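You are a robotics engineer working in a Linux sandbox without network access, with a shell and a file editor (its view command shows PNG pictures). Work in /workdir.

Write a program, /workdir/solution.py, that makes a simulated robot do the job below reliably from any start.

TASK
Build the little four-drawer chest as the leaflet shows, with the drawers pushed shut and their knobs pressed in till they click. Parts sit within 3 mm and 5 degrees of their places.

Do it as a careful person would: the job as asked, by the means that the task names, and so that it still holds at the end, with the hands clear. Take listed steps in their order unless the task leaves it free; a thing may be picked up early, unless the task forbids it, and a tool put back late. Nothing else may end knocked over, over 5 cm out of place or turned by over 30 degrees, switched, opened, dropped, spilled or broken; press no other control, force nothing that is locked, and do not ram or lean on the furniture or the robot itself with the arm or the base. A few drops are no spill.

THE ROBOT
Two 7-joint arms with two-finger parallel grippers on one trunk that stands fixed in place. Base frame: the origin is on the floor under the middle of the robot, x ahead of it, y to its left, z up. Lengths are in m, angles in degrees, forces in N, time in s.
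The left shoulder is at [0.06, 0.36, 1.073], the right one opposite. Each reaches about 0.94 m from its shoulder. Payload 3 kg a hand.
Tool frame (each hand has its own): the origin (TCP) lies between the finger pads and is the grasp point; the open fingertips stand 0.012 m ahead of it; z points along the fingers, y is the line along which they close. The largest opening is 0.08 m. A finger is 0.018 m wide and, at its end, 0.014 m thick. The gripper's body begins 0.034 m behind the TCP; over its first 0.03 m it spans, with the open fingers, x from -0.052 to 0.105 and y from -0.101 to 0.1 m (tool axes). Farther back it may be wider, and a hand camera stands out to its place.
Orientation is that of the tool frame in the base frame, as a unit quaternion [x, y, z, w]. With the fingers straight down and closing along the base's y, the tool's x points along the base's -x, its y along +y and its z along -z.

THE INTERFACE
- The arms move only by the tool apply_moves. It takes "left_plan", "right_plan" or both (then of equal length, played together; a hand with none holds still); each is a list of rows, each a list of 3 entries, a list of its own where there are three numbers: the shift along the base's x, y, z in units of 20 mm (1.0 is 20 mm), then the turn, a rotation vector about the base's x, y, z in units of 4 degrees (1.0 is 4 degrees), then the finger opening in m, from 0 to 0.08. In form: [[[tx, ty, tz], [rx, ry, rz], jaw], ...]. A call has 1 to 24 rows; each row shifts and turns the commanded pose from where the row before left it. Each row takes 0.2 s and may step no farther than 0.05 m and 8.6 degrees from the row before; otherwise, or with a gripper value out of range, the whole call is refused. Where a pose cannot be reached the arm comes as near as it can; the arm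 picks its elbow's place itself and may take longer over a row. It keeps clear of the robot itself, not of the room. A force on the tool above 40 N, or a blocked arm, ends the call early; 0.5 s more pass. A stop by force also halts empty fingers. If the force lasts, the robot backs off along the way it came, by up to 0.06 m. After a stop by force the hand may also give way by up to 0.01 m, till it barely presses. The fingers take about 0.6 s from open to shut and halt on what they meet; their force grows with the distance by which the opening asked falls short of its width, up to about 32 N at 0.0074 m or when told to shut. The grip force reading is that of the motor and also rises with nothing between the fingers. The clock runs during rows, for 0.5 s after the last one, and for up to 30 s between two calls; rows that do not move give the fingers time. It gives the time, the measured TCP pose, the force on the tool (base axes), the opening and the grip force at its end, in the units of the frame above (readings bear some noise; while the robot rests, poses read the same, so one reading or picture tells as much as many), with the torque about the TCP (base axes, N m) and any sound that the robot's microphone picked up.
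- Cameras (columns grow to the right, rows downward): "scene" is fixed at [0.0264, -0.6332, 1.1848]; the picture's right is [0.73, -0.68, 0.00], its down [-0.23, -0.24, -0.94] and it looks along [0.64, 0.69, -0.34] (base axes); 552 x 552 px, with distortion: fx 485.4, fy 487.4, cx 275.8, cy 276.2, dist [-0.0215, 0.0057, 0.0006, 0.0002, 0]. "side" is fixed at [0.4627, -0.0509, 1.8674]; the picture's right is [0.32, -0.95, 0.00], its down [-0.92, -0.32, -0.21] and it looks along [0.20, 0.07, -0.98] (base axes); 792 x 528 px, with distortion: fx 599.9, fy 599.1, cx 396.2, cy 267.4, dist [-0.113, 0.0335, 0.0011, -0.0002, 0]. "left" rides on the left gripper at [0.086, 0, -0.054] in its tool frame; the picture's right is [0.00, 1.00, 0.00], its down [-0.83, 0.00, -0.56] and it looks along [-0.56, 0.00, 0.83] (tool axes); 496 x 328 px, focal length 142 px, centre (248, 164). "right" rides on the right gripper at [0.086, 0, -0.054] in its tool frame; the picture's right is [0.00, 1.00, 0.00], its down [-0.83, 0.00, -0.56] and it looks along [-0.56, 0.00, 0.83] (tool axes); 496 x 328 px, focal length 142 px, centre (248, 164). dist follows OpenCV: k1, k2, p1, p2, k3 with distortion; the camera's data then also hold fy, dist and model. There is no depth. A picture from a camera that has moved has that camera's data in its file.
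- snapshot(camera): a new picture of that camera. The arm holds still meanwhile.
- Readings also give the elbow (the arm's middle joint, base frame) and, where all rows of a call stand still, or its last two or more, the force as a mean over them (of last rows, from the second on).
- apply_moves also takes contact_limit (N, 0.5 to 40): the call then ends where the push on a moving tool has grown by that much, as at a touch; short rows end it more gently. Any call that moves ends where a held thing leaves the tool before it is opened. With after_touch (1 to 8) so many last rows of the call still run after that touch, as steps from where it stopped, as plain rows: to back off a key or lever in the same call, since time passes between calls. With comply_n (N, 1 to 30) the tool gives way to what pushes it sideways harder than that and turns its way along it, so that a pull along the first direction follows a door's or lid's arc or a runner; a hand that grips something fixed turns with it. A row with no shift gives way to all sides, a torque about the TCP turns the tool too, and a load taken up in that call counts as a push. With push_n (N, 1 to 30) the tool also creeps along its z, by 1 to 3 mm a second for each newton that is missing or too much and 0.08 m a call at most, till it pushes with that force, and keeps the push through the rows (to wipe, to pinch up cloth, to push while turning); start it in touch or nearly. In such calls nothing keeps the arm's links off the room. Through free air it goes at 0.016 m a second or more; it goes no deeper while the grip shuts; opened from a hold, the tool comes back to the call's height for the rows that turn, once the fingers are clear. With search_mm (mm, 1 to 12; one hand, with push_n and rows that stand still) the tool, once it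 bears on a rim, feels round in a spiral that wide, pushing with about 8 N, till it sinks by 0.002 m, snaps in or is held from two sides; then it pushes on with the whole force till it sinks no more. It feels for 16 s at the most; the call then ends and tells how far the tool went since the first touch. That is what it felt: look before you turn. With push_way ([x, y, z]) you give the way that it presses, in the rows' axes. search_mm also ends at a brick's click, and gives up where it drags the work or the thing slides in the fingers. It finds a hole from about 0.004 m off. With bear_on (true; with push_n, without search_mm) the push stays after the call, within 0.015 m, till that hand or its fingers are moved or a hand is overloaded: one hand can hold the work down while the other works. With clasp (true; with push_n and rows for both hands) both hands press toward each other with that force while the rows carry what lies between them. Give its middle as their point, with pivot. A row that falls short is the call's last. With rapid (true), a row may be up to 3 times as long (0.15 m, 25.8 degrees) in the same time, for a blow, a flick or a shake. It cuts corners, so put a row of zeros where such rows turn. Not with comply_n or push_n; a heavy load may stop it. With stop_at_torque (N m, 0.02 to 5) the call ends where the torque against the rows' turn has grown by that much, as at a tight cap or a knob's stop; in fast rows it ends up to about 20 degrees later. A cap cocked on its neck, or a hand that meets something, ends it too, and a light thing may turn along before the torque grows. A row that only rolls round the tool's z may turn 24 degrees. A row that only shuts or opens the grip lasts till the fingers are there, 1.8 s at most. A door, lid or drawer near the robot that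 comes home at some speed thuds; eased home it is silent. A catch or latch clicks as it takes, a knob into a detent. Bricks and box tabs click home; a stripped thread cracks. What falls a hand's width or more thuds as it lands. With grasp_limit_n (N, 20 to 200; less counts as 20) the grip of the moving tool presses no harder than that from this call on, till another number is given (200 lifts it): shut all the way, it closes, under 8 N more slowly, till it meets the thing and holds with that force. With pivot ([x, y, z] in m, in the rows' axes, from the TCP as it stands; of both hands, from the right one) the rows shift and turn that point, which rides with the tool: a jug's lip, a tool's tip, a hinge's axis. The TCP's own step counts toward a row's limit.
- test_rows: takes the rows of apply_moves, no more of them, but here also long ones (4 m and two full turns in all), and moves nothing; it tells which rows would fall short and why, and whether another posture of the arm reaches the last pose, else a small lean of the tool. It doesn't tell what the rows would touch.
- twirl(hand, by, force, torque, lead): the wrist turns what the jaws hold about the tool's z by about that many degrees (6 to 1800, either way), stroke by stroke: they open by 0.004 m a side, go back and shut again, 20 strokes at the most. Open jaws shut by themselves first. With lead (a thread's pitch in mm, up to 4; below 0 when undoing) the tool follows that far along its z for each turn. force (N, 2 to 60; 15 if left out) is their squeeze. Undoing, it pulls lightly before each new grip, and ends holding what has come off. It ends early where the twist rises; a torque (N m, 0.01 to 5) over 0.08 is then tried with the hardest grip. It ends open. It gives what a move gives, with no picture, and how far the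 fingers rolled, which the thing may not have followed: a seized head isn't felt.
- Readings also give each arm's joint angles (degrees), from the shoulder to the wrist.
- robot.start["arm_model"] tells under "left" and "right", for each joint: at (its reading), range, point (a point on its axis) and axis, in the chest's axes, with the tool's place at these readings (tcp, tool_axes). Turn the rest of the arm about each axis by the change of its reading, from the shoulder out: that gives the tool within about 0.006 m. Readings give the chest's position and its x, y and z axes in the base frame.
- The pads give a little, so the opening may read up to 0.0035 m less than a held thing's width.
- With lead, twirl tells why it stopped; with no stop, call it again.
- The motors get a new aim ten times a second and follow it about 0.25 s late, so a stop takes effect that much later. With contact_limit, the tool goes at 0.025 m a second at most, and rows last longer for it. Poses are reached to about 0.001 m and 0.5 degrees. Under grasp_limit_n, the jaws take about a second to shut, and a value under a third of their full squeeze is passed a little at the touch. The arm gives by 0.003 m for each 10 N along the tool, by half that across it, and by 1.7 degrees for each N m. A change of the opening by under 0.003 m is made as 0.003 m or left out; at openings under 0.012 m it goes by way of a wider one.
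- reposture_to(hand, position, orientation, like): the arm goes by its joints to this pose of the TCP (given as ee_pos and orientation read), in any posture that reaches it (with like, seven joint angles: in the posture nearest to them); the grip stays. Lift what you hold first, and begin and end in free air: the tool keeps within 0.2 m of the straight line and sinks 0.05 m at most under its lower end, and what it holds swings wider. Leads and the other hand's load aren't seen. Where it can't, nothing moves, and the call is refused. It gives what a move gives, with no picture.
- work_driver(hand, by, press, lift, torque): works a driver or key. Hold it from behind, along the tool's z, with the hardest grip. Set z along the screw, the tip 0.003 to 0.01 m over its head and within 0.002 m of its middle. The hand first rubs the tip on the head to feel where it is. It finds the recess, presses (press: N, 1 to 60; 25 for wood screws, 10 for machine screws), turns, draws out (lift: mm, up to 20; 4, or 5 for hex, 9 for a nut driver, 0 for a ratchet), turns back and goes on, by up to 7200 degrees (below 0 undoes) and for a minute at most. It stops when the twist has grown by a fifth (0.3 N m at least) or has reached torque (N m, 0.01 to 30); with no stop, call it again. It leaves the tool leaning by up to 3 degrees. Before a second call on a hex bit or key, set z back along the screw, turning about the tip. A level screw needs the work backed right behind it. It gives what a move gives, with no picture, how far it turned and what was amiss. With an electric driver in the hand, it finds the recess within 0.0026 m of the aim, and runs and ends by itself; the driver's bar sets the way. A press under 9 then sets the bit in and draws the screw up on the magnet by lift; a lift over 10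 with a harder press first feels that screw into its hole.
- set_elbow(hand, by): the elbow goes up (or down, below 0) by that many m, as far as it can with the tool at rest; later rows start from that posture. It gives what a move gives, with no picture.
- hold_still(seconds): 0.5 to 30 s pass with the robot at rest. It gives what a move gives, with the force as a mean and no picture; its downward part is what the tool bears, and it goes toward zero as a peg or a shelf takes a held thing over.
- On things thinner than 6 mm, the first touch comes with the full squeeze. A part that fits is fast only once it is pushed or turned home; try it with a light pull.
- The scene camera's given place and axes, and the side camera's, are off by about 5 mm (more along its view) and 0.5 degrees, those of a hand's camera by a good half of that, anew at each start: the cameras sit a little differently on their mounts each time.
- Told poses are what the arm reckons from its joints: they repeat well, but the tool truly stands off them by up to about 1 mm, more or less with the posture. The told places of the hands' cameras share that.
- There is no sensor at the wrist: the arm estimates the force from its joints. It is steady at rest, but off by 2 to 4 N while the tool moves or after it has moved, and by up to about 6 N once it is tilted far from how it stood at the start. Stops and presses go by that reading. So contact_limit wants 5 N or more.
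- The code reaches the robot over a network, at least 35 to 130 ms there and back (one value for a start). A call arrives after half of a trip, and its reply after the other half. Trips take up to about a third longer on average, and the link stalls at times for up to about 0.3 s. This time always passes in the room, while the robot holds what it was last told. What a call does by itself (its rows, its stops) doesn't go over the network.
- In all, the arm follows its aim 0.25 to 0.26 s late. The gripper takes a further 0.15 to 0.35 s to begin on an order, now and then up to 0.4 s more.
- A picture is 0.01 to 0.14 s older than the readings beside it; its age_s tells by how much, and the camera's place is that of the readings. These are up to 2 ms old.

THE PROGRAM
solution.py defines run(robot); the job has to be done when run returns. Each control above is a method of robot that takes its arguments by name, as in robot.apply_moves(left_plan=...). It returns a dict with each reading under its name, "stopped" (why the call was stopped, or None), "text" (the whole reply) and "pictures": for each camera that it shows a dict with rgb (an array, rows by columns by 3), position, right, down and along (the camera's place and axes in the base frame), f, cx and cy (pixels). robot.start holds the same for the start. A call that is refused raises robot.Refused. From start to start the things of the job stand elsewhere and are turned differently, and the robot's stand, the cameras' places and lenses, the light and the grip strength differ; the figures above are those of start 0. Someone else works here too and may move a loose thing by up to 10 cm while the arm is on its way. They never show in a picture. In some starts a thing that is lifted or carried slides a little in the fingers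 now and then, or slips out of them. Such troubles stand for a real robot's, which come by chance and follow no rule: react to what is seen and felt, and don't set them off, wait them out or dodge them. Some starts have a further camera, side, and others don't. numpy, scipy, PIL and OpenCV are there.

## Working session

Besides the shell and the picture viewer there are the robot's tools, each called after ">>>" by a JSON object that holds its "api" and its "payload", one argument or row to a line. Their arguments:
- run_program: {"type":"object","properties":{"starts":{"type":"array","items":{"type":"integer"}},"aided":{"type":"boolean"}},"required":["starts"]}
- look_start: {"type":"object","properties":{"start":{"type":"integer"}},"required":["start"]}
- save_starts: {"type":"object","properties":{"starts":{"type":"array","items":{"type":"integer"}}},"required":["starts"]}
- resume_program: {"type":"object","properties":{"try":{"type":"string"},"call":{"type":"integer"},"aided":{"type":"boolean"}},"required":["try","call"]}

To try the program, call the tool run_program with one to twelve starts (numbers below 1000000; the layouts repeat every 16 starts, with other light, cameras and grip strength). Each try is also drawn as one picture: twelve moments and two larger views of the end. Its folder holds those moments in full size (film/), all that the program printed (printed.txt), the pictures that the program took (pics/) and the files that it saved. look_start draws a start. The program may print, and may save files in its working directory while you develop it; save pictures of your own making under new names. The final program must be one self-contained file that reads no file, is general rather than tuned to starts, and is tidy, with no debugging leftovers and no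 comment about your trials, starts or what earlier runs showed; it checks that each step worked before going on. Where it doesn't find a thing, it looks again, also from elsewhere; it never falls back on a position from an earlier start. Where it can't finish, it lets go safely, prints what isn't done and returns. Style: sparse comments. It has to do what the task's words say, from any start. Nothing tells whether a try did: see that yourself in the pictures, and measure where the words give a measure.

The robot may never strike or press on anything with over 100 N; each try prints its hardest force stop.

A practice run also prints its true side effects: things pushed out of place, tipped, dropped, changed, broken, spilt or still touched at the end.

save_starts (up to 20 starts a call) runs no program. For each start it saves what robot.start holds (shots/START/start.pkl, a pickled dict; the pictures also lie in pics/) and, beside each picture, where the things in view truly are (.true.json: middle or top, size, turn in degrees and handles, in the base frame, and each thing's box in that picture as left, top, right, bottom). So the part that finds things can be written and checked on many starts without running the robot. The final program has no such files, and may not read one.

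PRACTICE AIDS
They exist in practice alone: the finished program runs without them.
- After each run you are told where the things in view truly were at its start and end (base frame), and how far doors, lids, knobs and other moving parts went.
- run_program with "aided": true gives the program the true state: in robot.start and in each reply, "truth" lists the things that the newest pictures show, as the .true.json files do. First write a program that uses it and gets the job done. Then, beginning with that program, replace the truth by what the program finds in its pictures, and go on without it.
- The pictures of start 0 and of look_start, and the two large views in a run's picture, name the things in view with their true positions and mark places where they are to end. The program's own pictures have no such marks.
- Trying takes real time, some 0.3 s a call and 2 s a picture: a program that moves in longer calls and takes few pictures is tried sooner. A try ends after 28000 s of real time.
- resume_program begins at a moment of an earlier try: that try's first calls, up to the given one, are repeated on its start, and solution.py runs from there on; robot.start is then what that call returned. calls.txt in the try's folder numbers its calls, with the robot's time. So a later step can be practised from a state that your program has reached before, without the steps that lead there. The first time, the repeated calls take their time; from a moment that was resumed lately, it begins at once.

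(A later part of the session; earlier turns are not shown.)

>>> {"api": "run_program", "payload": {
  "starts": [17,19,20,22,24,26],
  "aided": true
}}

```text
start 17: the program ran to its end; ended at 564 s after 573 calls; force stops 14, the hardest at 40 N; side effects: none; picture: runs/030_start17/film.png
truly, at the start (base frame, m): chest plinth middle [0.624, -0.445, 0.751], turned 118.0 degrees; left side panel middle [0.82, -0.095, 0.801], turned -140.0 degrees; right side panel middle [0.725, -0.175, 0.801], turned -140.0 degrees; middle panel middle [0.77, -0.133, 0.801], turned -140.0 degrees; back panel middle [0.673, -0.234, 0.797], turned -50.0 degrees; dowel middle [0.725, -0.261, 0.764], turned -18.0 degrees; dowel middle [0.468, -0.349, 0.755], turned 77.0 degrees; chest top middle [0.88, -0.256, 0.768], turned -140.0 degrees; small drawer middle [0.538, -0.567, 0.771], turned -135.0 degrees; small drawer middle [0.487, -0.619, 0.771], turned -135.0 degrees; small drawer middle [0.435, -0.67, 0.771], turned -135.0 degrees; small drawer middle [0.384, -0.722, 0.771], turned -135.0 degrees; drawer knob middle [0.45, -0.478, 0.758], turned -135.0 degrees; drawer knob middle [0.398, -0.529, 0.758], turned -135.0 degrees; drawer knob middle [0.347, -0.581, 0.758], turned -135.0 degrees; drawer knob middle [0.295, -0.633, 0.758], turned -135.0 degrees
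truly, at the end (base frame, m): chest plinth middle [0.578, -0.383, 0.751], turned -116.0 degrees; left side panel middle [0.609, -0.326, 0.806], turned -116.0 degrees; right side panel middle [0.553, -0.442, 0.806], turned -116.0 degrees; middle panel middle [0.576, -0.381, 0.806], turned -116.0 degrees; back panel middle [0.621, -0.403, 0.81], turned -116.0 degrees; dowel middle [0.459, -0.424, 0.744], turned 164.0 degrees; dowel middle [0.608, -0.322, 0.859], turned -37.0 degrees; chest top middle [0.88, -0.256, 0.768], turned -140.0 degrees; small drawer middle [0.538, -0.567, 0.771], turned -135.0 degrees; small drawer middle [0.487, -0.619, 0.771], turned -135.0 degrees; small drawer middle [0.435, -0.67, 0.771], turned -135.0 degrees; small drawer middle [0.384, -0.722, 0.771], turned -135.0 degrees; drawer knob middle [0.45, -0.478, 0.758], turned -135.0 degrees; drawer knob middle [0.398, -0.529, 0.758], turned -135.0 degrees; drawer knob middle [0.347, -0.581, 0.758], turned -135.0 degrees; drawer knob middle [0.295, -0.633, 0.758], turned -135.0 degrees
_be9 ey57 trouble: the plinth does not get to its place
g_p215 pan248 pan278 pan308 pan337 dow420 trouble: the dowel is not in its seat
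trouble: no way to fit the dowel
trouble: no way to fit the dowel
trouble: no way to fit the dowel
trouble: no way to fit the dowel
trouble: no way to fit the dowel
trouble: no way to fit the dowel
Not finished: no way to fit the dowel - not fitted: dowel, top, drawer, drawer, drawer, drawer, knob, knob, knob, knob

start 19: the program ran to its end; ended at 841 s after 670 calls; force stops 0; side effects: none; picture: runs/030_start19/film.png
truly, at the start (base frame, m): chest plinth middle [0.875, 0.051, 0.751], turned -179.0 degrees; left side panel middle [0.688, 0.412, 0.801], turned -90.0 degrees; right side panel middle [0.688, 0.288, 0.801], turned -90.0 degrees; middle panel middle [0.685, 0.35, 0.801], turned -90.0 degrees; back panel middle [0.7, 0.21, 0.797], turned 0.0 degrees; dowel middle [0.785, 0.235, 0.764], turned 38.0 degrees; dowel middle [0.724, 0.146, 0.755], turned 115.0 degrees; chest top middle [0.833, 0.362, 0.768], turned 88.0 degrees; small drawer middle [0.832, -0.121, 0.771], turned -90.0 degrees; small drawer middle [0.832, -0.194, 0.771], turned -90.0 degrees; small drawer middle [0.832, -0.267, 0.771], turned -90.0 degrees; small drawer middle [0.832, -0.34, 0.771], turned -90.0 degrees; drawer knob middle [0.706, -0.12, 0.758], turned -90.0 degrees; drawer knob middle [0.706, -0.193, 0.758], turned -90.0 degrees; drawer knob middle [0.706, -0.266, 0.758], turned -90.0 degrees; drawer knob middle [0.706, -0.339, 0.758], turned -90.0 degrees
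truly, at the end (base frame, m): chest plinth middle [0.738, 0.061, 0.751], turned -90.0 degrees; left side panel middle [0.741, 0.126, 0.806], turned -90.0 degrees; right side panel middle [0.741, -0.003, 0.806], turned -90.0 degrees; middle panel middle [0.735, 0.062, 0.806], turned -90.0 degrees; back panel middle [0.785, 0.061, 0.81], turned -90.0 degrees; dowel middle [0.738, 0.128, 0.859], turned -56.0 degrees; dowel middle [0.737, -0.006, 0.859], turned 28.0 degrees; chest top middle [0.737, 0.061, 0.877], turned -90.0 degrees; small drawer middle [0.736, 0.029, 0.835], turned -90.0 degrees; small drawer middle [0.735, 0.095, 0.784], turned -90.0 degrees; small drawer middle [0.735, 0.028, 0.784], turned -91.0 degrees; small drawer middle [0.735, 0.096, 0.835], turned -90.0 degrees; drawer knob middle [0.683, 0.096, 0.784], turned -90.0 degrees; drawer knob middle [0.683, 0.028, 0.784], turned -91.0 degrees; drawer knob middle [0.683, 0.029, 0.835], turned -90.0 degrees; drawer knob middle [0.683, 0.096, 0.835], turned -90.0 degrees
_be17 ey71 g_p169 pan212 pan244 pan277 pan307 dow343 dow388 trouble: the top is not where it was
top448 dra496 505 dra540 548 dra587 596 dra690 698 kno728 kno755 kno784 kno818

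start 20: the program ran to its end; ended at 1125 s after 894 calls; force stops 0; side effects: none; picture: runs/030_start20/film.png
truly, at the start (base frame, m): chest plinth middle [0.758, -0.007, 0.751], turned 84.0 degrees; left side panel middle [0.634, 0.356, 0.801], turned -89.0 degrees; right side panel middle [0.635, 0.232, 0.801], turned -89.0 degrees; middle panel middle [0.632, 0.294, 0.801], turned -89.0 degrees; back panel middle [0.648, 0.154, 0.797], turned 1.0 degrees; dowel middle [0.642, 0.033, 0.755], turned -110.0 degrees; dowel middle [0.752, 0.129, 0.764], turned -27.0 degrees; chest top middle [0.796, 0.301, 0.768], turned -89.0 degrees; small drawer middle [0.782, -0.171, 0.771], turned -90.0 degrees; small drawer middle [0.782, -0.244, 0.771], turned -90.0 degrees; small drawer middle [0.782, -0.317, 0.771], turned -90.0 degrees; small drawer middle [0.782, -0.39, 0.771], turned -90.0 degrees; drawer knob middle [0.656, -0.17, 0.758], turned -90.0 degrees; drawer knob middle [0.656, -0.243, 0.758], turned -90.0 degrees; drawer knob middle [0.656, -0.316, 0.758], turned -90.0 degrees; drawer knob middle [0.656, -0.389, 0.758], turned -90.0 degrees
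truly, at the end (base frame, m): chest plinth middle [0.678, -0.005, 0.751], turned -91.0 degrees; left side panel middle [0.682, 0.059, 0.806], turned -91.0 degrees; right side panel middle [0.68, -0.069, 0.806], turned -91.0 degrees; middle panel middle [0.675, -0.005, 0.806], turned -91.0 degrees; back panel middle [0.725, -0.006, 0.81], turned -91.0 degrees; dowel middle [0.679, 0.062, 0.859], turned 168.0 degrees; dowel middle [0.677, -0.072, 0.859], turned -119.0 degrees; chest top middle [0.678, -0.005, 0.877], turned -91.0 degrees; small drawer middle [0.675, -0.039, 0.835], turned -91.0 degrees; small drawer middle [0.676, 0.028, 0.784], turned -91.0 degrees; small drawer middle [0.675, -0.038, 0.784], turned -91.0 degrees; small drawer middle [0.676, 0.028, 0.835], turned -91.0 degrees; drawer knob middle [0.622, -0.039, 0.835], turned -91.0 degrees; drawer knob middle [0.623, 0.029, 0.784], turned -91.0 degrees; drawer knob middle [0.622, -0.037, 0.784], turned -91.0 degrees; drawer knob middle [0.623, 0.029, 0.835], turned -91.0 degrees
_be15 ey66 g_p151 pan188 trouble: the right side panel slipped out of the fingers
trouble: the right side panel does not go into its seat
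trouble: the right side panel does not go into its seat
pan419 pan451 pan480 dow541 dow588 top619 dra666 674 dra708 718 dra758 767 dra861 868 kno894 kno930 kno1022 kno1106

start 22: the program ran to its end; ended at 836 s after 675 calls; force stops 2, the hardest at 40 N; side effects: none; picture: runs/030_start22/film.png
truly, at the start (base frame, m): chest plinth middle [0.777, 0.035, 0.751], turned -88.0 degrees; left side panel middle [0.638, 0.412, 0.801], turned -90.0 degrees; right side panel middle [0.638, 0.288, 0.801], turned -90.0 degrees; middle panel middle [0.635, 0.35, 0.801], turned -90.0 degrees; back panel middle [0.65, 0.21, 0.797], turned 0.0 degrees; dowel middle [0.822, 0.157, 0.755], turned 92.0 degrees; dowel middle [0.741, 0.236, 0.764], turned -79.0 degrees; chest top middle [0.824, 0.368, 0.768], turned -4.0 degrees; small drawer middle [0.777, -0.12, 0.771], turned -88.0 degrees; small drawer middle [0.779, -0.193, 0.771], turned -88.0 degrees; small drawer middle [0.781, -0.266, 0.771], turned -88.0 degrees; small drawer middle [0.783, -0.339, 0.771], turned -88.0 degrees; drawer knob middle [0.651, -0.123, 0.758], turned -88.0 degrees; drawer knob middle [0.653, -0.196, 0.758], turned -88.0 degrees; drawer knob middle [0.655, -0.269, 0.758], turned -88.0 degrees; drawer knob middle [0.657, -0.342, 0.758], turned -88.0 degrees
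truly, at the end (base frame, m): chest plinth middle [0.687, 0.066, 0.751], turned -92.0 degrees; left side panel middle [0.692, 0.13, 0.806], turned -92.0 degrees; right side panel middle [0.688, 0.001, 0.806], turned -92.0 degrees; middle panel middle [0.684, 0.065, 0.806], turned -91.0 degrees; back panel middle [0.734, 0.064, 0.81], turned -92.0 degrees; dowel middle [0.689, 0.133, 0.859], turned 9.0 degrees; dowel middle [0.685, -0.001, 0.859], turned -169.0 degrees; chest top middle [0.687, 0.066, 0.877], turned -92.0 degrees; small drawer middle [0.684, 0.032, 0.835], turned -92.0 degrees; small drawer middle [0.685, 0.099, 0.784], turned -92.0 degrees; small drawer middle [0.684, 0.032, 0.784], turned -91.0 degrees; small drawer middle [0.686, 0.1, 0.835], turned -92.0 degrees; drawer knob middle [0.632, 0.101, 0.784], turned -92.0 degrees; drawer knob middle [0.631, 0.033, 0.784], turned -91.0 degrees; drawer knob middle [0.631, 0.034, 0.835], turned -92.0 degrees; drawer knob middle [0.633, 0.101, 0.835], turned -92.0 degrees
_be15 ey64 g_p118 pan149 pan178 pan209 pan237 dow340 dow389 top416 dra461 468 dra502 509 dra542 552 dra638 646 kno671 kno697 kno730 kno817

start 24: the program ran to its end; ended at 1634 s after 1700 calls; force stops 0; side effects: none; picture: runs/030_start24/film.png
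truly, at the start (base frame, m): chest plinth middle [0.821, 0.041, 0.751], turned -98.0 degrees; left side panel middle [0.666, 0.411, 0.801], turned -87.0 degrees; right side panel middle [0.673, 0.287, 0.801], turned -87.0 degrees; middle panel middle [0.666, 0.349, 0.801], turned -87.0 degrees; back panel middle [0.689, 0.21, 0.797], turned 3.0 degrees; dowel middle [0.771, 0.176, 0.764], turned -115.0 degrees; dowel middle [0.691, 0.069, 0.755], turned -103.0 degrees; chest top middle [0.843, 0.35, 0.768], turned -11.0 degrees; small drawer middle [0.818, -0.12, 0.771], turned -89.0 degrees; small drawer middle [0.819, -0.193, 0.771], turned -89.0 degrees; small drawer middle [0.82, -0.266, 0.771], turned -89.0 degrees; small drawer middle [0.821, -0.339, 0.771], turned -89.0 degrees; drawer knob middle [0.692, -0.121, 0.758], turned -89.0 degrees; drawer knob middle [0.693, -0.194, 0.758], turned -89.0 degrees; drawer knob middle [0.694, -0.267, 0.758], turned -89.0 degrees; drawer knob middle [0.695, -0.34, 0.758], turned -89.0 degrees
truly, at the end (base frame, m): chest plinth middle [0.727, 0.069, 0.751], turned -88.0 degrees; left side panel middle [0.728, 0.133, 0.806], turned -88.0 degrees; right side panel middle [0.732, 0.005, 0.806], turned -89.0 degrees; middle panel middle [0.724, 0.069, 0.806], turned -88.0 degrees; back panel middle [0.774, 0.071, 0.81], turned -89.0 degrees; dowel middle [0.729, 0.002, 0.862], turned -14.0 degrees; dowel middle [0.725, 0.136, 0.859], turned 169.0 degrees; chest top middle [0.843, 0.35, 0.768], turned -11.0 degrees; small drawer middle [0.818, -0.12, 0.771], turned -89.0 degrees; small drawer middle [0.819, -0.193, 0.771], turned -89.0 degrees; small drawer middle [0.82, -0.266, 0.771], turned -89.0 degrees; small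 drawer middle [0.821, -0.339, 0.771], turned -89.0 degrees; drawer knob middle [0.692, -0.121, 0.758], turned -89.0 degrees; drawer knob middle [0.693, -0.194, 0.758], turned -89.0 degrees; drawer knob middle [0.694, -0.267, 0.758], turned -89.0 degrees; drawer knob middle [0.695, -0.34, 0.758], turned -89.0 degrees
_be16 trouble: the dowel was not found
trouble: the dowel was not found
ey555 g_p612 pan646 trouble: the right side panel slipped out of the fingers
pan693 pan724 pan753 dow800 trouble: the dowel is not in its seat
trouble: the dowel was not found
trouble: the dowel was not found
trouble: the dowel was not found
trouble: the dowel was not found
trouble: the dowel was not found
trouble: the dowel was not found
Not finished: the dowel was not found - not fitted: dowel, top, drawer, drawer, drawer, drawer, knob, knob, knob, knob

start 26: the program ran to its end; ended at 1066 s after 1061 calls; force stops 0; side effects: none; picture: runs/030_start26/film.png
truly, at the start (base frame, m): chest plinth middle [0.716, 0.089, 0.751], turned -8.0 degrees; left side panel middle [0.638, 0.462, 0.801], turned -90.0 degrees; right side panel middle [0.638, 0.338, 0.801], turned -90.0 degrees; middle panel middle [0.635, 0.4, 0.801], turned -90.0 degrees; back panel middle [0.65, 0.26, 0.797], turned 0.0 degrees; dowel middle [0.628, 0.207, 0.755], turned 138.0 degrees; dowel middle [0.733, 0.267, 0.764], turned 92.0 degrees; chest top middle [0.823, 0.345, 0.768], turned -179.0 degrees; small drawer middle [0.782, -0.071, 0.771], turned -90.0 degrees; small drawer middle [0.782, -0.144, 0.771], turned -90.0 degrees; small drawer middle [0.782, -0.217, 0.771], turned -90.0 degrees; small drawer middle [0.782, -0.29, 0.771], turned -90.0 degrees; drawer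 knob middle [0.656, -0.07, 0.758], turned -90.0 degrees; drawer knob middle [0.656, -0.143, 0.758], turned -90.0 degrees; drawer knob middle [0.656, -0.216, 0.758], turned -90.0 degrees; drawer knob middle [0.656, -0.289, 0.758], turned -90.0 degrees
truly, at the end (base frame, m): chest plinth middle [0.678, 0.116, 0.751], turned -89.0 degrees; left side panel middle [0.68, 0.181, 0.806], turned -89.0 degrees; right side panel middle [0.682, 0.052, 0.806], turned -89.0 degrees; middle panel middle [0.674, 0.117, 0.806], turned -89.0 degrees; back panel middle [0.725, 0.118, 0.81], turned -89.0 degrees; dowel middle [0.691, 0.081, 0.766], turned 40.0 degrees; dowel middle [0.677, 0.184, 0.86], turned 0.0 degrees; chest top middle [0.823, 0.345, 0.768], turned -179.0 degrees; small drawer middle [0.782, -0.071, 0.771], turned -90.0 degrees; small drawer middle [0.782, -0.144, 0.771], turned -90.0 degrees; small drawer middle [0.782, -0.217, 0.771], turned -90.0 degrees; small drawer middle [0.782, -0.29, 0.771], turned -90.0 degrees; drawer knob middle [0.656, -0.07, 0.758], turned -90.0 degrees; drawer knob middle [0.656, -0.143, 0.758], turned -90.0 degrees; drawer knob middle [0.656, -0.216, 0.758], turned -90.0 degrees; drawer knob middle [0.656, -0.289, 0.758], turned -90.0 degrees
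_be16 ey66 g_p129 pan163 pan194 pan225 pan256 dow300 trouble: the dowel is not in its seat
trouble: the dowel was not found
trouble: the dowel was not found
trouble: no way to fit the dowel
trouble: the dowel was not found
trouble: the dowel was not found
trouble: the dowel was not found
Not finished: the dowel was not found - not fitted: dowel, top, drawer, drawer, drawer, drawer, knob, knob, knob, knob
```

```bash
cd /workdir
python3 tv.py 030_start26 300 385 | cut -c1-125 | head -70
```

```text
#S v53 dowel m0.98 [590.9 -65.7 738.6] r[0] T[-0.9 -2.3 1.4]
#S v54 dowel m0.94 [591.1 -65.9 738.6] r[0] T[-1.1 -2.1 1.4]
308.0 l n5 {cl: 6} [590.6 -65.6 770] r[179.9 0.1 -179.8] F[0.4 0.7 1] w241 
#H v55 dowel m0.86 off [0.6 0.4 -0.5] r[-0] T[-0.9 0 1.2]
#S v55 plinth m0.83 [678 117.9 738.3] r[-88.5] T[-0 -0.9 1.7]
#H v56 dowel m0.82 off [0.6 0.4 -0.6] r[-0] T[-0.5 -0.5 2.1]
#S v56 plinth m0.81 [678.1 117.9 738] r[-88.5] T[-0.1 -0.9 2]
320.9 l n2 {cl: 6} [678.6 51.3 890.1] r[-180 0 91.1] F[1.9 1.3 -0.8] w073 
322.1 l n5 {cl: 6} [678.6 51.1 888] r[-180 0 91.1] F[3.2 2.1 -1.1] w073 TOUCH3
323.3 l n3 {p: 9} [679.3 50.5 887.7] r[179.8 0 91.1] F[-0.9 2 9.3] w073 
324.1 l n1 [678.8 51 887.6] r[179.8 0 91.1] F[1.6 1.4 0.5] w073 
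325.1 l n1 {cl: 6} [679.3 53.6 888.8] r[-180 0 91.1] F[1.7 2.3 1.3] w073 
326.1 l n4 {cl: 6} [679.4 53 887.7] r[-180 0 91.1] F[2.6 1.2 -0.8] w073 TOUCH2
327.3 l n3 {p: 9} [679.8 51.8 887.6] r[179.8 0 91.1] F[-0.7 3 10.6] w073 
328.1 l n1 [679.2 52.6 887.5] r[179.8 0 91.1] F[1.8 0.8 1.8] w073 
329.0 l n1 {cl: 6} [679.2 49.7 888.2] r[-179.9 -0.1 91.1] F[3.6 3.2 -1.6] w073 
330.0 l n4 {cl: 6} [679.2 49.5 887.3] r[-180 0 91.1] F[2.2 2.2 0.5] w073 TOUCH2
331.2 l n3 {p: 9} [679.6 48.7 887.1] r[179.9 0.1 91.1] F[0.3 2.3 9.5] w073 
332.2 l n1 [679.2 49.4 887] r[179.9 0.1 91.1] F[2.3 1.6 2.5] w073 
333.1 l n1 {cl: 6} [681.2 52 888.8] r[-180 0 91.1] F[1.7 1 -0.5] w073 
334.2 l n4 {cl: 6} [680.8 51.4 887.1] r[-180 0 91.1] F[2.2 0.9 0.2] w073 TOUCH2
335.4 l n3 {p: 9} [680.9 50.8 887.4] r[179.9 0.1 91.1] F[0.3 1.5 8.5] w073 
336.2 l n1 [680.8 52.2 887.1] r[-180 0 91.1] F[1.5 0.4 3.5] w073 
337.0 l n1 {cl: 6} [677.7 50.6 889.1] r[-179.9 -0.1 91.1] F[2.3 2.1 0.7] w073 
338.1 l n4 {cl: 6} [677.7 50.6 887.2] r[-179.9 -0.1 91.1] F[2.5 1.6 -2.6] w073 TOUCH2
339.3 l n3 {p: 9} [678.8 49.6 886.3] r[179.8 0 91.1] F[-0.9 2.8 8.5] w073 
340.1 l n1 [678.4 50.3 886.3] r[179.8 0 91.1] F[1.7 2.4 4.1] w073 
341.1 l n2 {cl: 6} [679.3 55 887.2] r[180 -0.2 91.1] F[2.1 3.7 -1.5] w073 
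342.5 l n4 {cl: 6} [678.7 54 869.5] r[-180 0 91.1] F[1.5 1.5 0.6] w073 
343.7 l n3 {p: 12} [679.6 53.1 869.7] r[179.8 0.2 91.1] F[-2.4 3.9 14] w073 
349.8 l n1 [679.7 51 901.6] r[-179.9 -0.2 91.1] F[0.8 1.5 -0.5] w000 
351.4 l n5 {cl: 6} [679.8 50.2 881.2] r[-179.9 -0.2 91.1] F[2.1 1.5 0.8] w000 
# TROUBLE the dowel is not in its seat
```

```bash
cd /workdir && wc -l src/* && cat src/j_handler.py
```

```text
   77 src/a_base.py
  120 src/b_shapes.py
   25 src/c_parts.py
  258 src/d_vision.py
  123 src/d_visionb.py
   52 src/e_kin.py
  171 src/f_arm.py
  218 src/g_world.py
  169 src/h_mover.py
   87 src/i_seer.py
  249 src/j_handler.py
  346 src/k_job.py
 1895 total


# ---------------------------------------------------------------- picking up and putting down

# The tool's pose in the part's frame, the opening to come with, and the width read when it is held.
Grip = namedtuple("Grip", "pose jaw width")
FRONT_TILT = 47


def grips(point, headings, tilts, jaw, width, flip=False):
    return [Grip(tool_at(np.array(point) * MM, heading, tilt, flip), jaw * MM, width * MM)
            for tilt in tilts for heading in headings]


PANEL_GRIPS = grips((0, 0, 90), (90, -90), (0, 15, 28), 32, 12)
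BACK_GRIPS = [grip for x in (-34, 34) for grip in grips((x, 0, 87.5), (0, 180), (0, 12), 22, 6)]
DOWEL_GRIPS = grips((0, 0, 31), range(0, 360, 30), (0, 20, 36), 24, 7)
TOP_GRIPS = grips((0, 0, 33), (0, 180), (0, 20, 35), 40, 14)
DRAWER_GRIPS = grips((0, -43.5, 41), (90,), (FRONT_TILT,), 59, 54, True)
KNOB_GRIPS = grips((0, -11, 11), (90,), (FRONT_TILT,), 30, 16.5, True)
SHIFTING_GRIPS = {DRAWER: grips((0, -42, 44), (0, 180), (0, 15), 26, 9),
                  KNOB: grips((0, -6.7, 7), (90, -90), (0, 20), 30, 16.5)
                  + grips((0, 0, 8), (0, 180), (0, 15), 38, 25.4)}
# Offsets in mm at which a held part feels for its opening: along the finger pads, and across them.
PECKS = [(0, 0), (1.6, 0), (-1.6, 0), (0, 1.3), (0, -1.3), (3.2, 0), (-3.2, 0), (4.8, 0), (-4.8, 0)]


def backed(T, height):
    """The tool drawn back along its fingers till it is so much higher."""
    return shifted(T, T[:3, 2] * height / T[2, 2])


def lifted(take):
    """Where the tool takes a thing first: up, and a hand that leans far also back, from under what overhangs it."""
    return backed(raised(take, 0.012), 0.03 * (take[2, 2] > -0.72))


def fingertip(T):
    """The lowest point of the shut fingers."""
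    x, y = -np.sign(T[2, :2]) * (np.abs(T[2, :2]) > 0.1)
    return move(T, (0.009 * x, 0.0145 * y, 0.0124))


def leaning(corner, roll, pitch):
    """A panel's lean that makes one corner of its foot the lowest point."""
    return frame(corner) @ turn("y", np.sign(corner[0]) * roll) @ turn("x", -np.sign(corner[1]) * pitch) @ frame(-corner)


def misfit(shape, T, seat):
    """How far the lower part of a shape is from its seat, as a share of what is allowed."""
    points = shape.points[shape.points[:, 2] < 0.02]
    return np.abs((move(T, points) - move(seat, points)) / (0.003, 0.003, 0.0025)).max()


class Handler(Seer):
    def carries(self, parts, grips, ref, ways):
        """Options for taking one of the parts along one of the ways, which are its poses in the frame of ref."""
        for part, grip, way in itertools.product(parts, grips, ways):
            take, put = part.pose @ grip.pose, [ref.pose @ X @ grip.pose for X in way]
            top = max(take[2, 3] + part.shape.high[2] + 0.03, put[0][2, 3])
            poses = [backed(take, 0.055), take, lifted(take), at_height(lifted(take), top), at_height(put[0], top), *put]
            for arm in self.nearest_arms(take, put[-1]):
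                if arm is not self.steadying and in_range(arm, poses):
                    taking = [raised(poses[0], 0.08)] + poses[:4]
                    if (clear(sampled(taking[2::-1] + taking[1:], 0.015, 9), grip.jaw, self.obstacles(arm))
                            and clear(sampled(poses[4:], 0.015, 9), grip.jaw, self.obstacles(arm, part))):
                        yield arm, poses, (part, grip, way)

    def fetch(self, parts, grips, ref, ways):
        """Picks up one of the parts; returns the arm and the way that suits its grip, or None."""
        option = self.choose(self.carries(parts, grips, ref, ways))
        if option:
            arm, _, (part, grip, way) = option
            self.grasp(arm, part, grip)
            return arm, way

    def grasp(self, arm, part, grip):
        def take():
            return part.pose @ grip.pose

        hover = move(part.pose, part.shape.points)[:, 2].max() - take()[2, 3] + 0.022
        arm.jaw, planned = grip.jaw, part.pose
        self.travel(arm, backed(take(), max(hover + 0.02, 0.055)))
        for _ in range(4):
            moved = self.sight(arm.look(), part)
            if apart(planned, part.pose)[0] > 0.012:
                raise Trouble(f"the {part.name} has been moved")
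            if moved < 1.5 * MM and arm.pose[2, 3] < take()[2, 3] + hover + 0.01:
                break
            arm.go(backed(take(), hover), pace=0.02)
        if arm.feel(between(arm.aim, take())[:3]) and arm.pose[2, 3] > take()[2, 3] + 2.5 * MM:
            raise Trouble(f"the fingers met something on their way to the {part.name}", part)
        for tries_left in (1, 0):
            arm.grip(0)
            arm.rest()
            excess = arm.width - grip.width
            if abs(excess) < 3 * MM:
                break
            arm.grip(grip.jaw)
            if excess < 0 or not tries_left:
                raise Trouble(f"the fingers missed the {part.name}", part)
            arm.shift(UP * 1.5 * MM)  # they may have shut on its holder
        arm.grip_used, arm.held, part.origin = grip, part, part.pose
        offset = (inv(arm.pose) @ take())[:3, 3] * (1, 0, 1)
        part.pose = part.gripped = shifted(inv(grip.pose), offset)
        part.hand = arm.hand
        taken = arm.aim
        arm.go(raised(taken, 0.012), lifted(taken), pace=0.008)

    def release(self, arm, away):
        part, arm.held = arm.held, None
        part.pose, part.hand = arm.pose @ part.pose, None
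        arm.grip(arm.grip_used.jaw)
        arm.rest(1)
        arm.shift(away, 0.01)

    def tool_for(self, arm, pose):
        return pose @ inv(arm.held.pose)

    def short(self, arm, pose, way):
        """How far the held part still has to go along the way to get to a pose."""
        return between(arm.pose @ arm.held.pose, pose)[:3] @ way

    def advance(self, arm, pose, limit=6):
        """Moves the held part to a pose, by the hand's true lean, unless it touches something first."""
        reached = frame(arm.aim[:3, 3], arm.pose[:3, :3]) @ arm.held.pose
        return arm.feel(between(reached, pose)[:3], limit)

    def observe(self, arm, ref):
        """Measures the held part and the chest in one picture."""
        view, chest = arm.look(), self.world.chest
        self.sight_held(view, arm.held)
        if arm.held is not self.world.top and self.sight(view, chest, 0.4) > 0.012:  # the top hides it
            raise Trouble("the chest has been moved")
        if ref is not chest:
            fit([view], {ref: sigmas(0.7, 0.7, 0.1, 0, 0, 0.5)}, self.world.scene, (2, 1.2))

    def align(self, arm, ref, X):
        """Brings the held part to X in the frame of ref, as the hand's camera sees the two."""
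        for look in range(4):
            self.observe(arm, ref)
            goal = self.tool_for(arm, ref.pose @ X)
            off, angle = apart(arm.aim, goal)
            if look and off < MM and angle < 0.4:
                break
            arm.go(goal, pace=0.008)

    def enter(self, arm, goal, way, depth):
        """Gets the held part into an opening that begins so far before the goal; feels for it if need be."""
        aside, start = arm.pose[:3, 1], depth + 0.003
        across, inside = unit(np.cross(aside, way)), depth - min(0.007, 0.4 * depth)
        for a, b in PECKS:
            offset = (a * across + b * aside) * MM
            if not self.advance(arm, shifted(goal, offset - way * start)):
                self.advance(arm, shifted(goal, offset - way * max(depth - 0.022, -0.004)))
            if self.short(arm, goal, way) > inside:
                arm.press(way, 9, 3)
            if self.short(arm, goal, way) < inside:
                arm.held.pose = arm.held.gripped = shifted(arm.held.pose, -offset @ arm.pose[:3, :3])
                return True
            start = self.short(arm, goal, way) + 0.003
            arm.shift(-way * 0.004)
        self.advance(arm, shifted(goal, -way * inside))
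        arm.press(way, 9, 2, search_mm=3)
        return self.short(arm, goal, way) < inside

    def corner_first(self, arm, goal, corner):
        """Dips a corner of the leaning panel into its slot, slides it to the slot's end and side, and rights it."""
        side, end = np.sign(corner[:2])
        stages = [(-2, -2.5, 5, 1.5), (-2, 1, 5, 1.5), (-2, 2, 5, 0), (1.5, 2, 5, 0), (2.5, 2, 0, 0)]
        poses = [goal @ mm(side * x, end * y, 7) @ leaning(corner, roll, pitch) for x, y, roll, pitch in stages]
        arm.go(self.tool_for(arm, raised(poses[0], 0.008)), pace=0.008)
        self.advance(arm, raised(poses[0], -0.005), 5)
        tools = sampled([self.tool_for(arm, T) for T in poses], 0.002, 1)
        arm.play([between(A, B) for A, B in zip(tools, tools[1:])], push_n=6, push_way=[0, 0, -1])

    def lower(self, arm, seat, depth, corner=None):
        """Lowers the held part into its seat on the chest, which it enters so far above it."""
        part, chest = arm.held, self.world.chest
        self.travel(arm, self.tool_for(arm, raised(chest.pose @ seat, depth + 0.018)))
        for _ in range(3):
            self.align(arm, chest, raised(seat, depth + 0.01))
            goal = chest.pose @ seat
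            if corner is not None:
                self.corner_first(arm, goal, corner)
            elif self.enter(arm, goal, -UP, depth) and self.short(arm, goal, -UP) > 2 * MM:
                arm.feel(-UP * (self.short(arm, goal, -UP) + 0.004), 12)
            arm.press(-UP, 12, 3)
            stuck = corner is None and self.short(arm, goal, -UP) < 0.6 * depth  # lifting it would lift its seat too
            if not stuck:
                self.observe(arm, chest)
            if stuck or misfit(part.shape, arm.pose @ part.pose, chest.pose @ seat) < 1:
                high = part.shape is DOWEL or self.short(arm, goal, -UP) > 2 * MM
                self.release(arm, UP * 0.04)
                if high:
                    self.tamp(arm, part, goal)
                self.world.attach(part, seat)
                return self.sight(arm.look(), chest, 0.35)
            arm.shift(UP * (depth + 0.012 - self.short(arm, goal, -UP)), 0.006)
        raise Trouble(f"the {part.name} does not go into its seat", chest)

    def tamp(self, arm, part, goal):
        """Pushes a part down to the goal with the shut fingertips, which also feel whether it is there."""
        head = move(goal, (0, 0, part.shape.high[2]))
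        arm.grip(0)
        for force, rows in [(12, 5), (20, 5)] + [(30, 20)] * 5:
            arm.go(shifted(arm.aim, (head - fingertip(arm.aim)) * (1, 1, 0)), pace=0.015)
            touched = arm.feel(UP * (head - fingertip(arm.pose) - 0.004))
            if touched:
                arm.press(-UP, force, rows)
            proud = fingertip(arm.pose)[2] - head[2]
            arm.shift(UP * 0.012)
            if proud < 1.2 * MM:
                break
        arm.shift(UP * 0.02)
        if not touched:
            raise Trouble(f"the {part.name} is not in its seat", part)
        if proud > 3 * MM:
            print(f"The {part.name} stands {proud / MM:.0f} mm proud of its place.")

    def set_down(self, arm, pose):
        part = arm.held
        self.travel(arm, self.tool_for(arm, raised(pose, 0.018)))
        self.sight_held(arm.look(), part)
        arm.go(self.tool_for(arm, raised(pose, 0.01)), pace=0.008)
        arm.feel(-UP * 0.018, 5)
        self.release(arm, UP * 0.04)
        part.pose = pose
        self.sight(arm.look(), part)

    def put_back(self, arm):
        """Returns what the hand holds to where it was taken, else sets it down on what is below."""
        part = arm.held
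        if part and self.route(arm, self.tool_for(arm, raised(part.origin, 0.018))):
            self.set_down(arm, part.origin)
        elif part:
            arm.feel(-UP * (move(arm.pose @ part.pose, part.shape.points)[:, 2].min() - self.world.level + 0.005), 5)
            self.release(arm, UP * 0.04)
            raise Trouble(f"the {part.name} could not be put back", part)

    def relocate(self, parts, grips, places):
        """Sets one of the parts down at one of the places."""
        bench = self.world.bench
        ways = [[inv(bench.pose) @ raised(T, 0.015), inv(bench.pose) @ T] for T in places]
        for way in ways:
            taken = self.fetch(parts, grips, bench, [way])
            if taken:
                self.set_down(taken[0], bench.pose @ way[-1])
                return True
```

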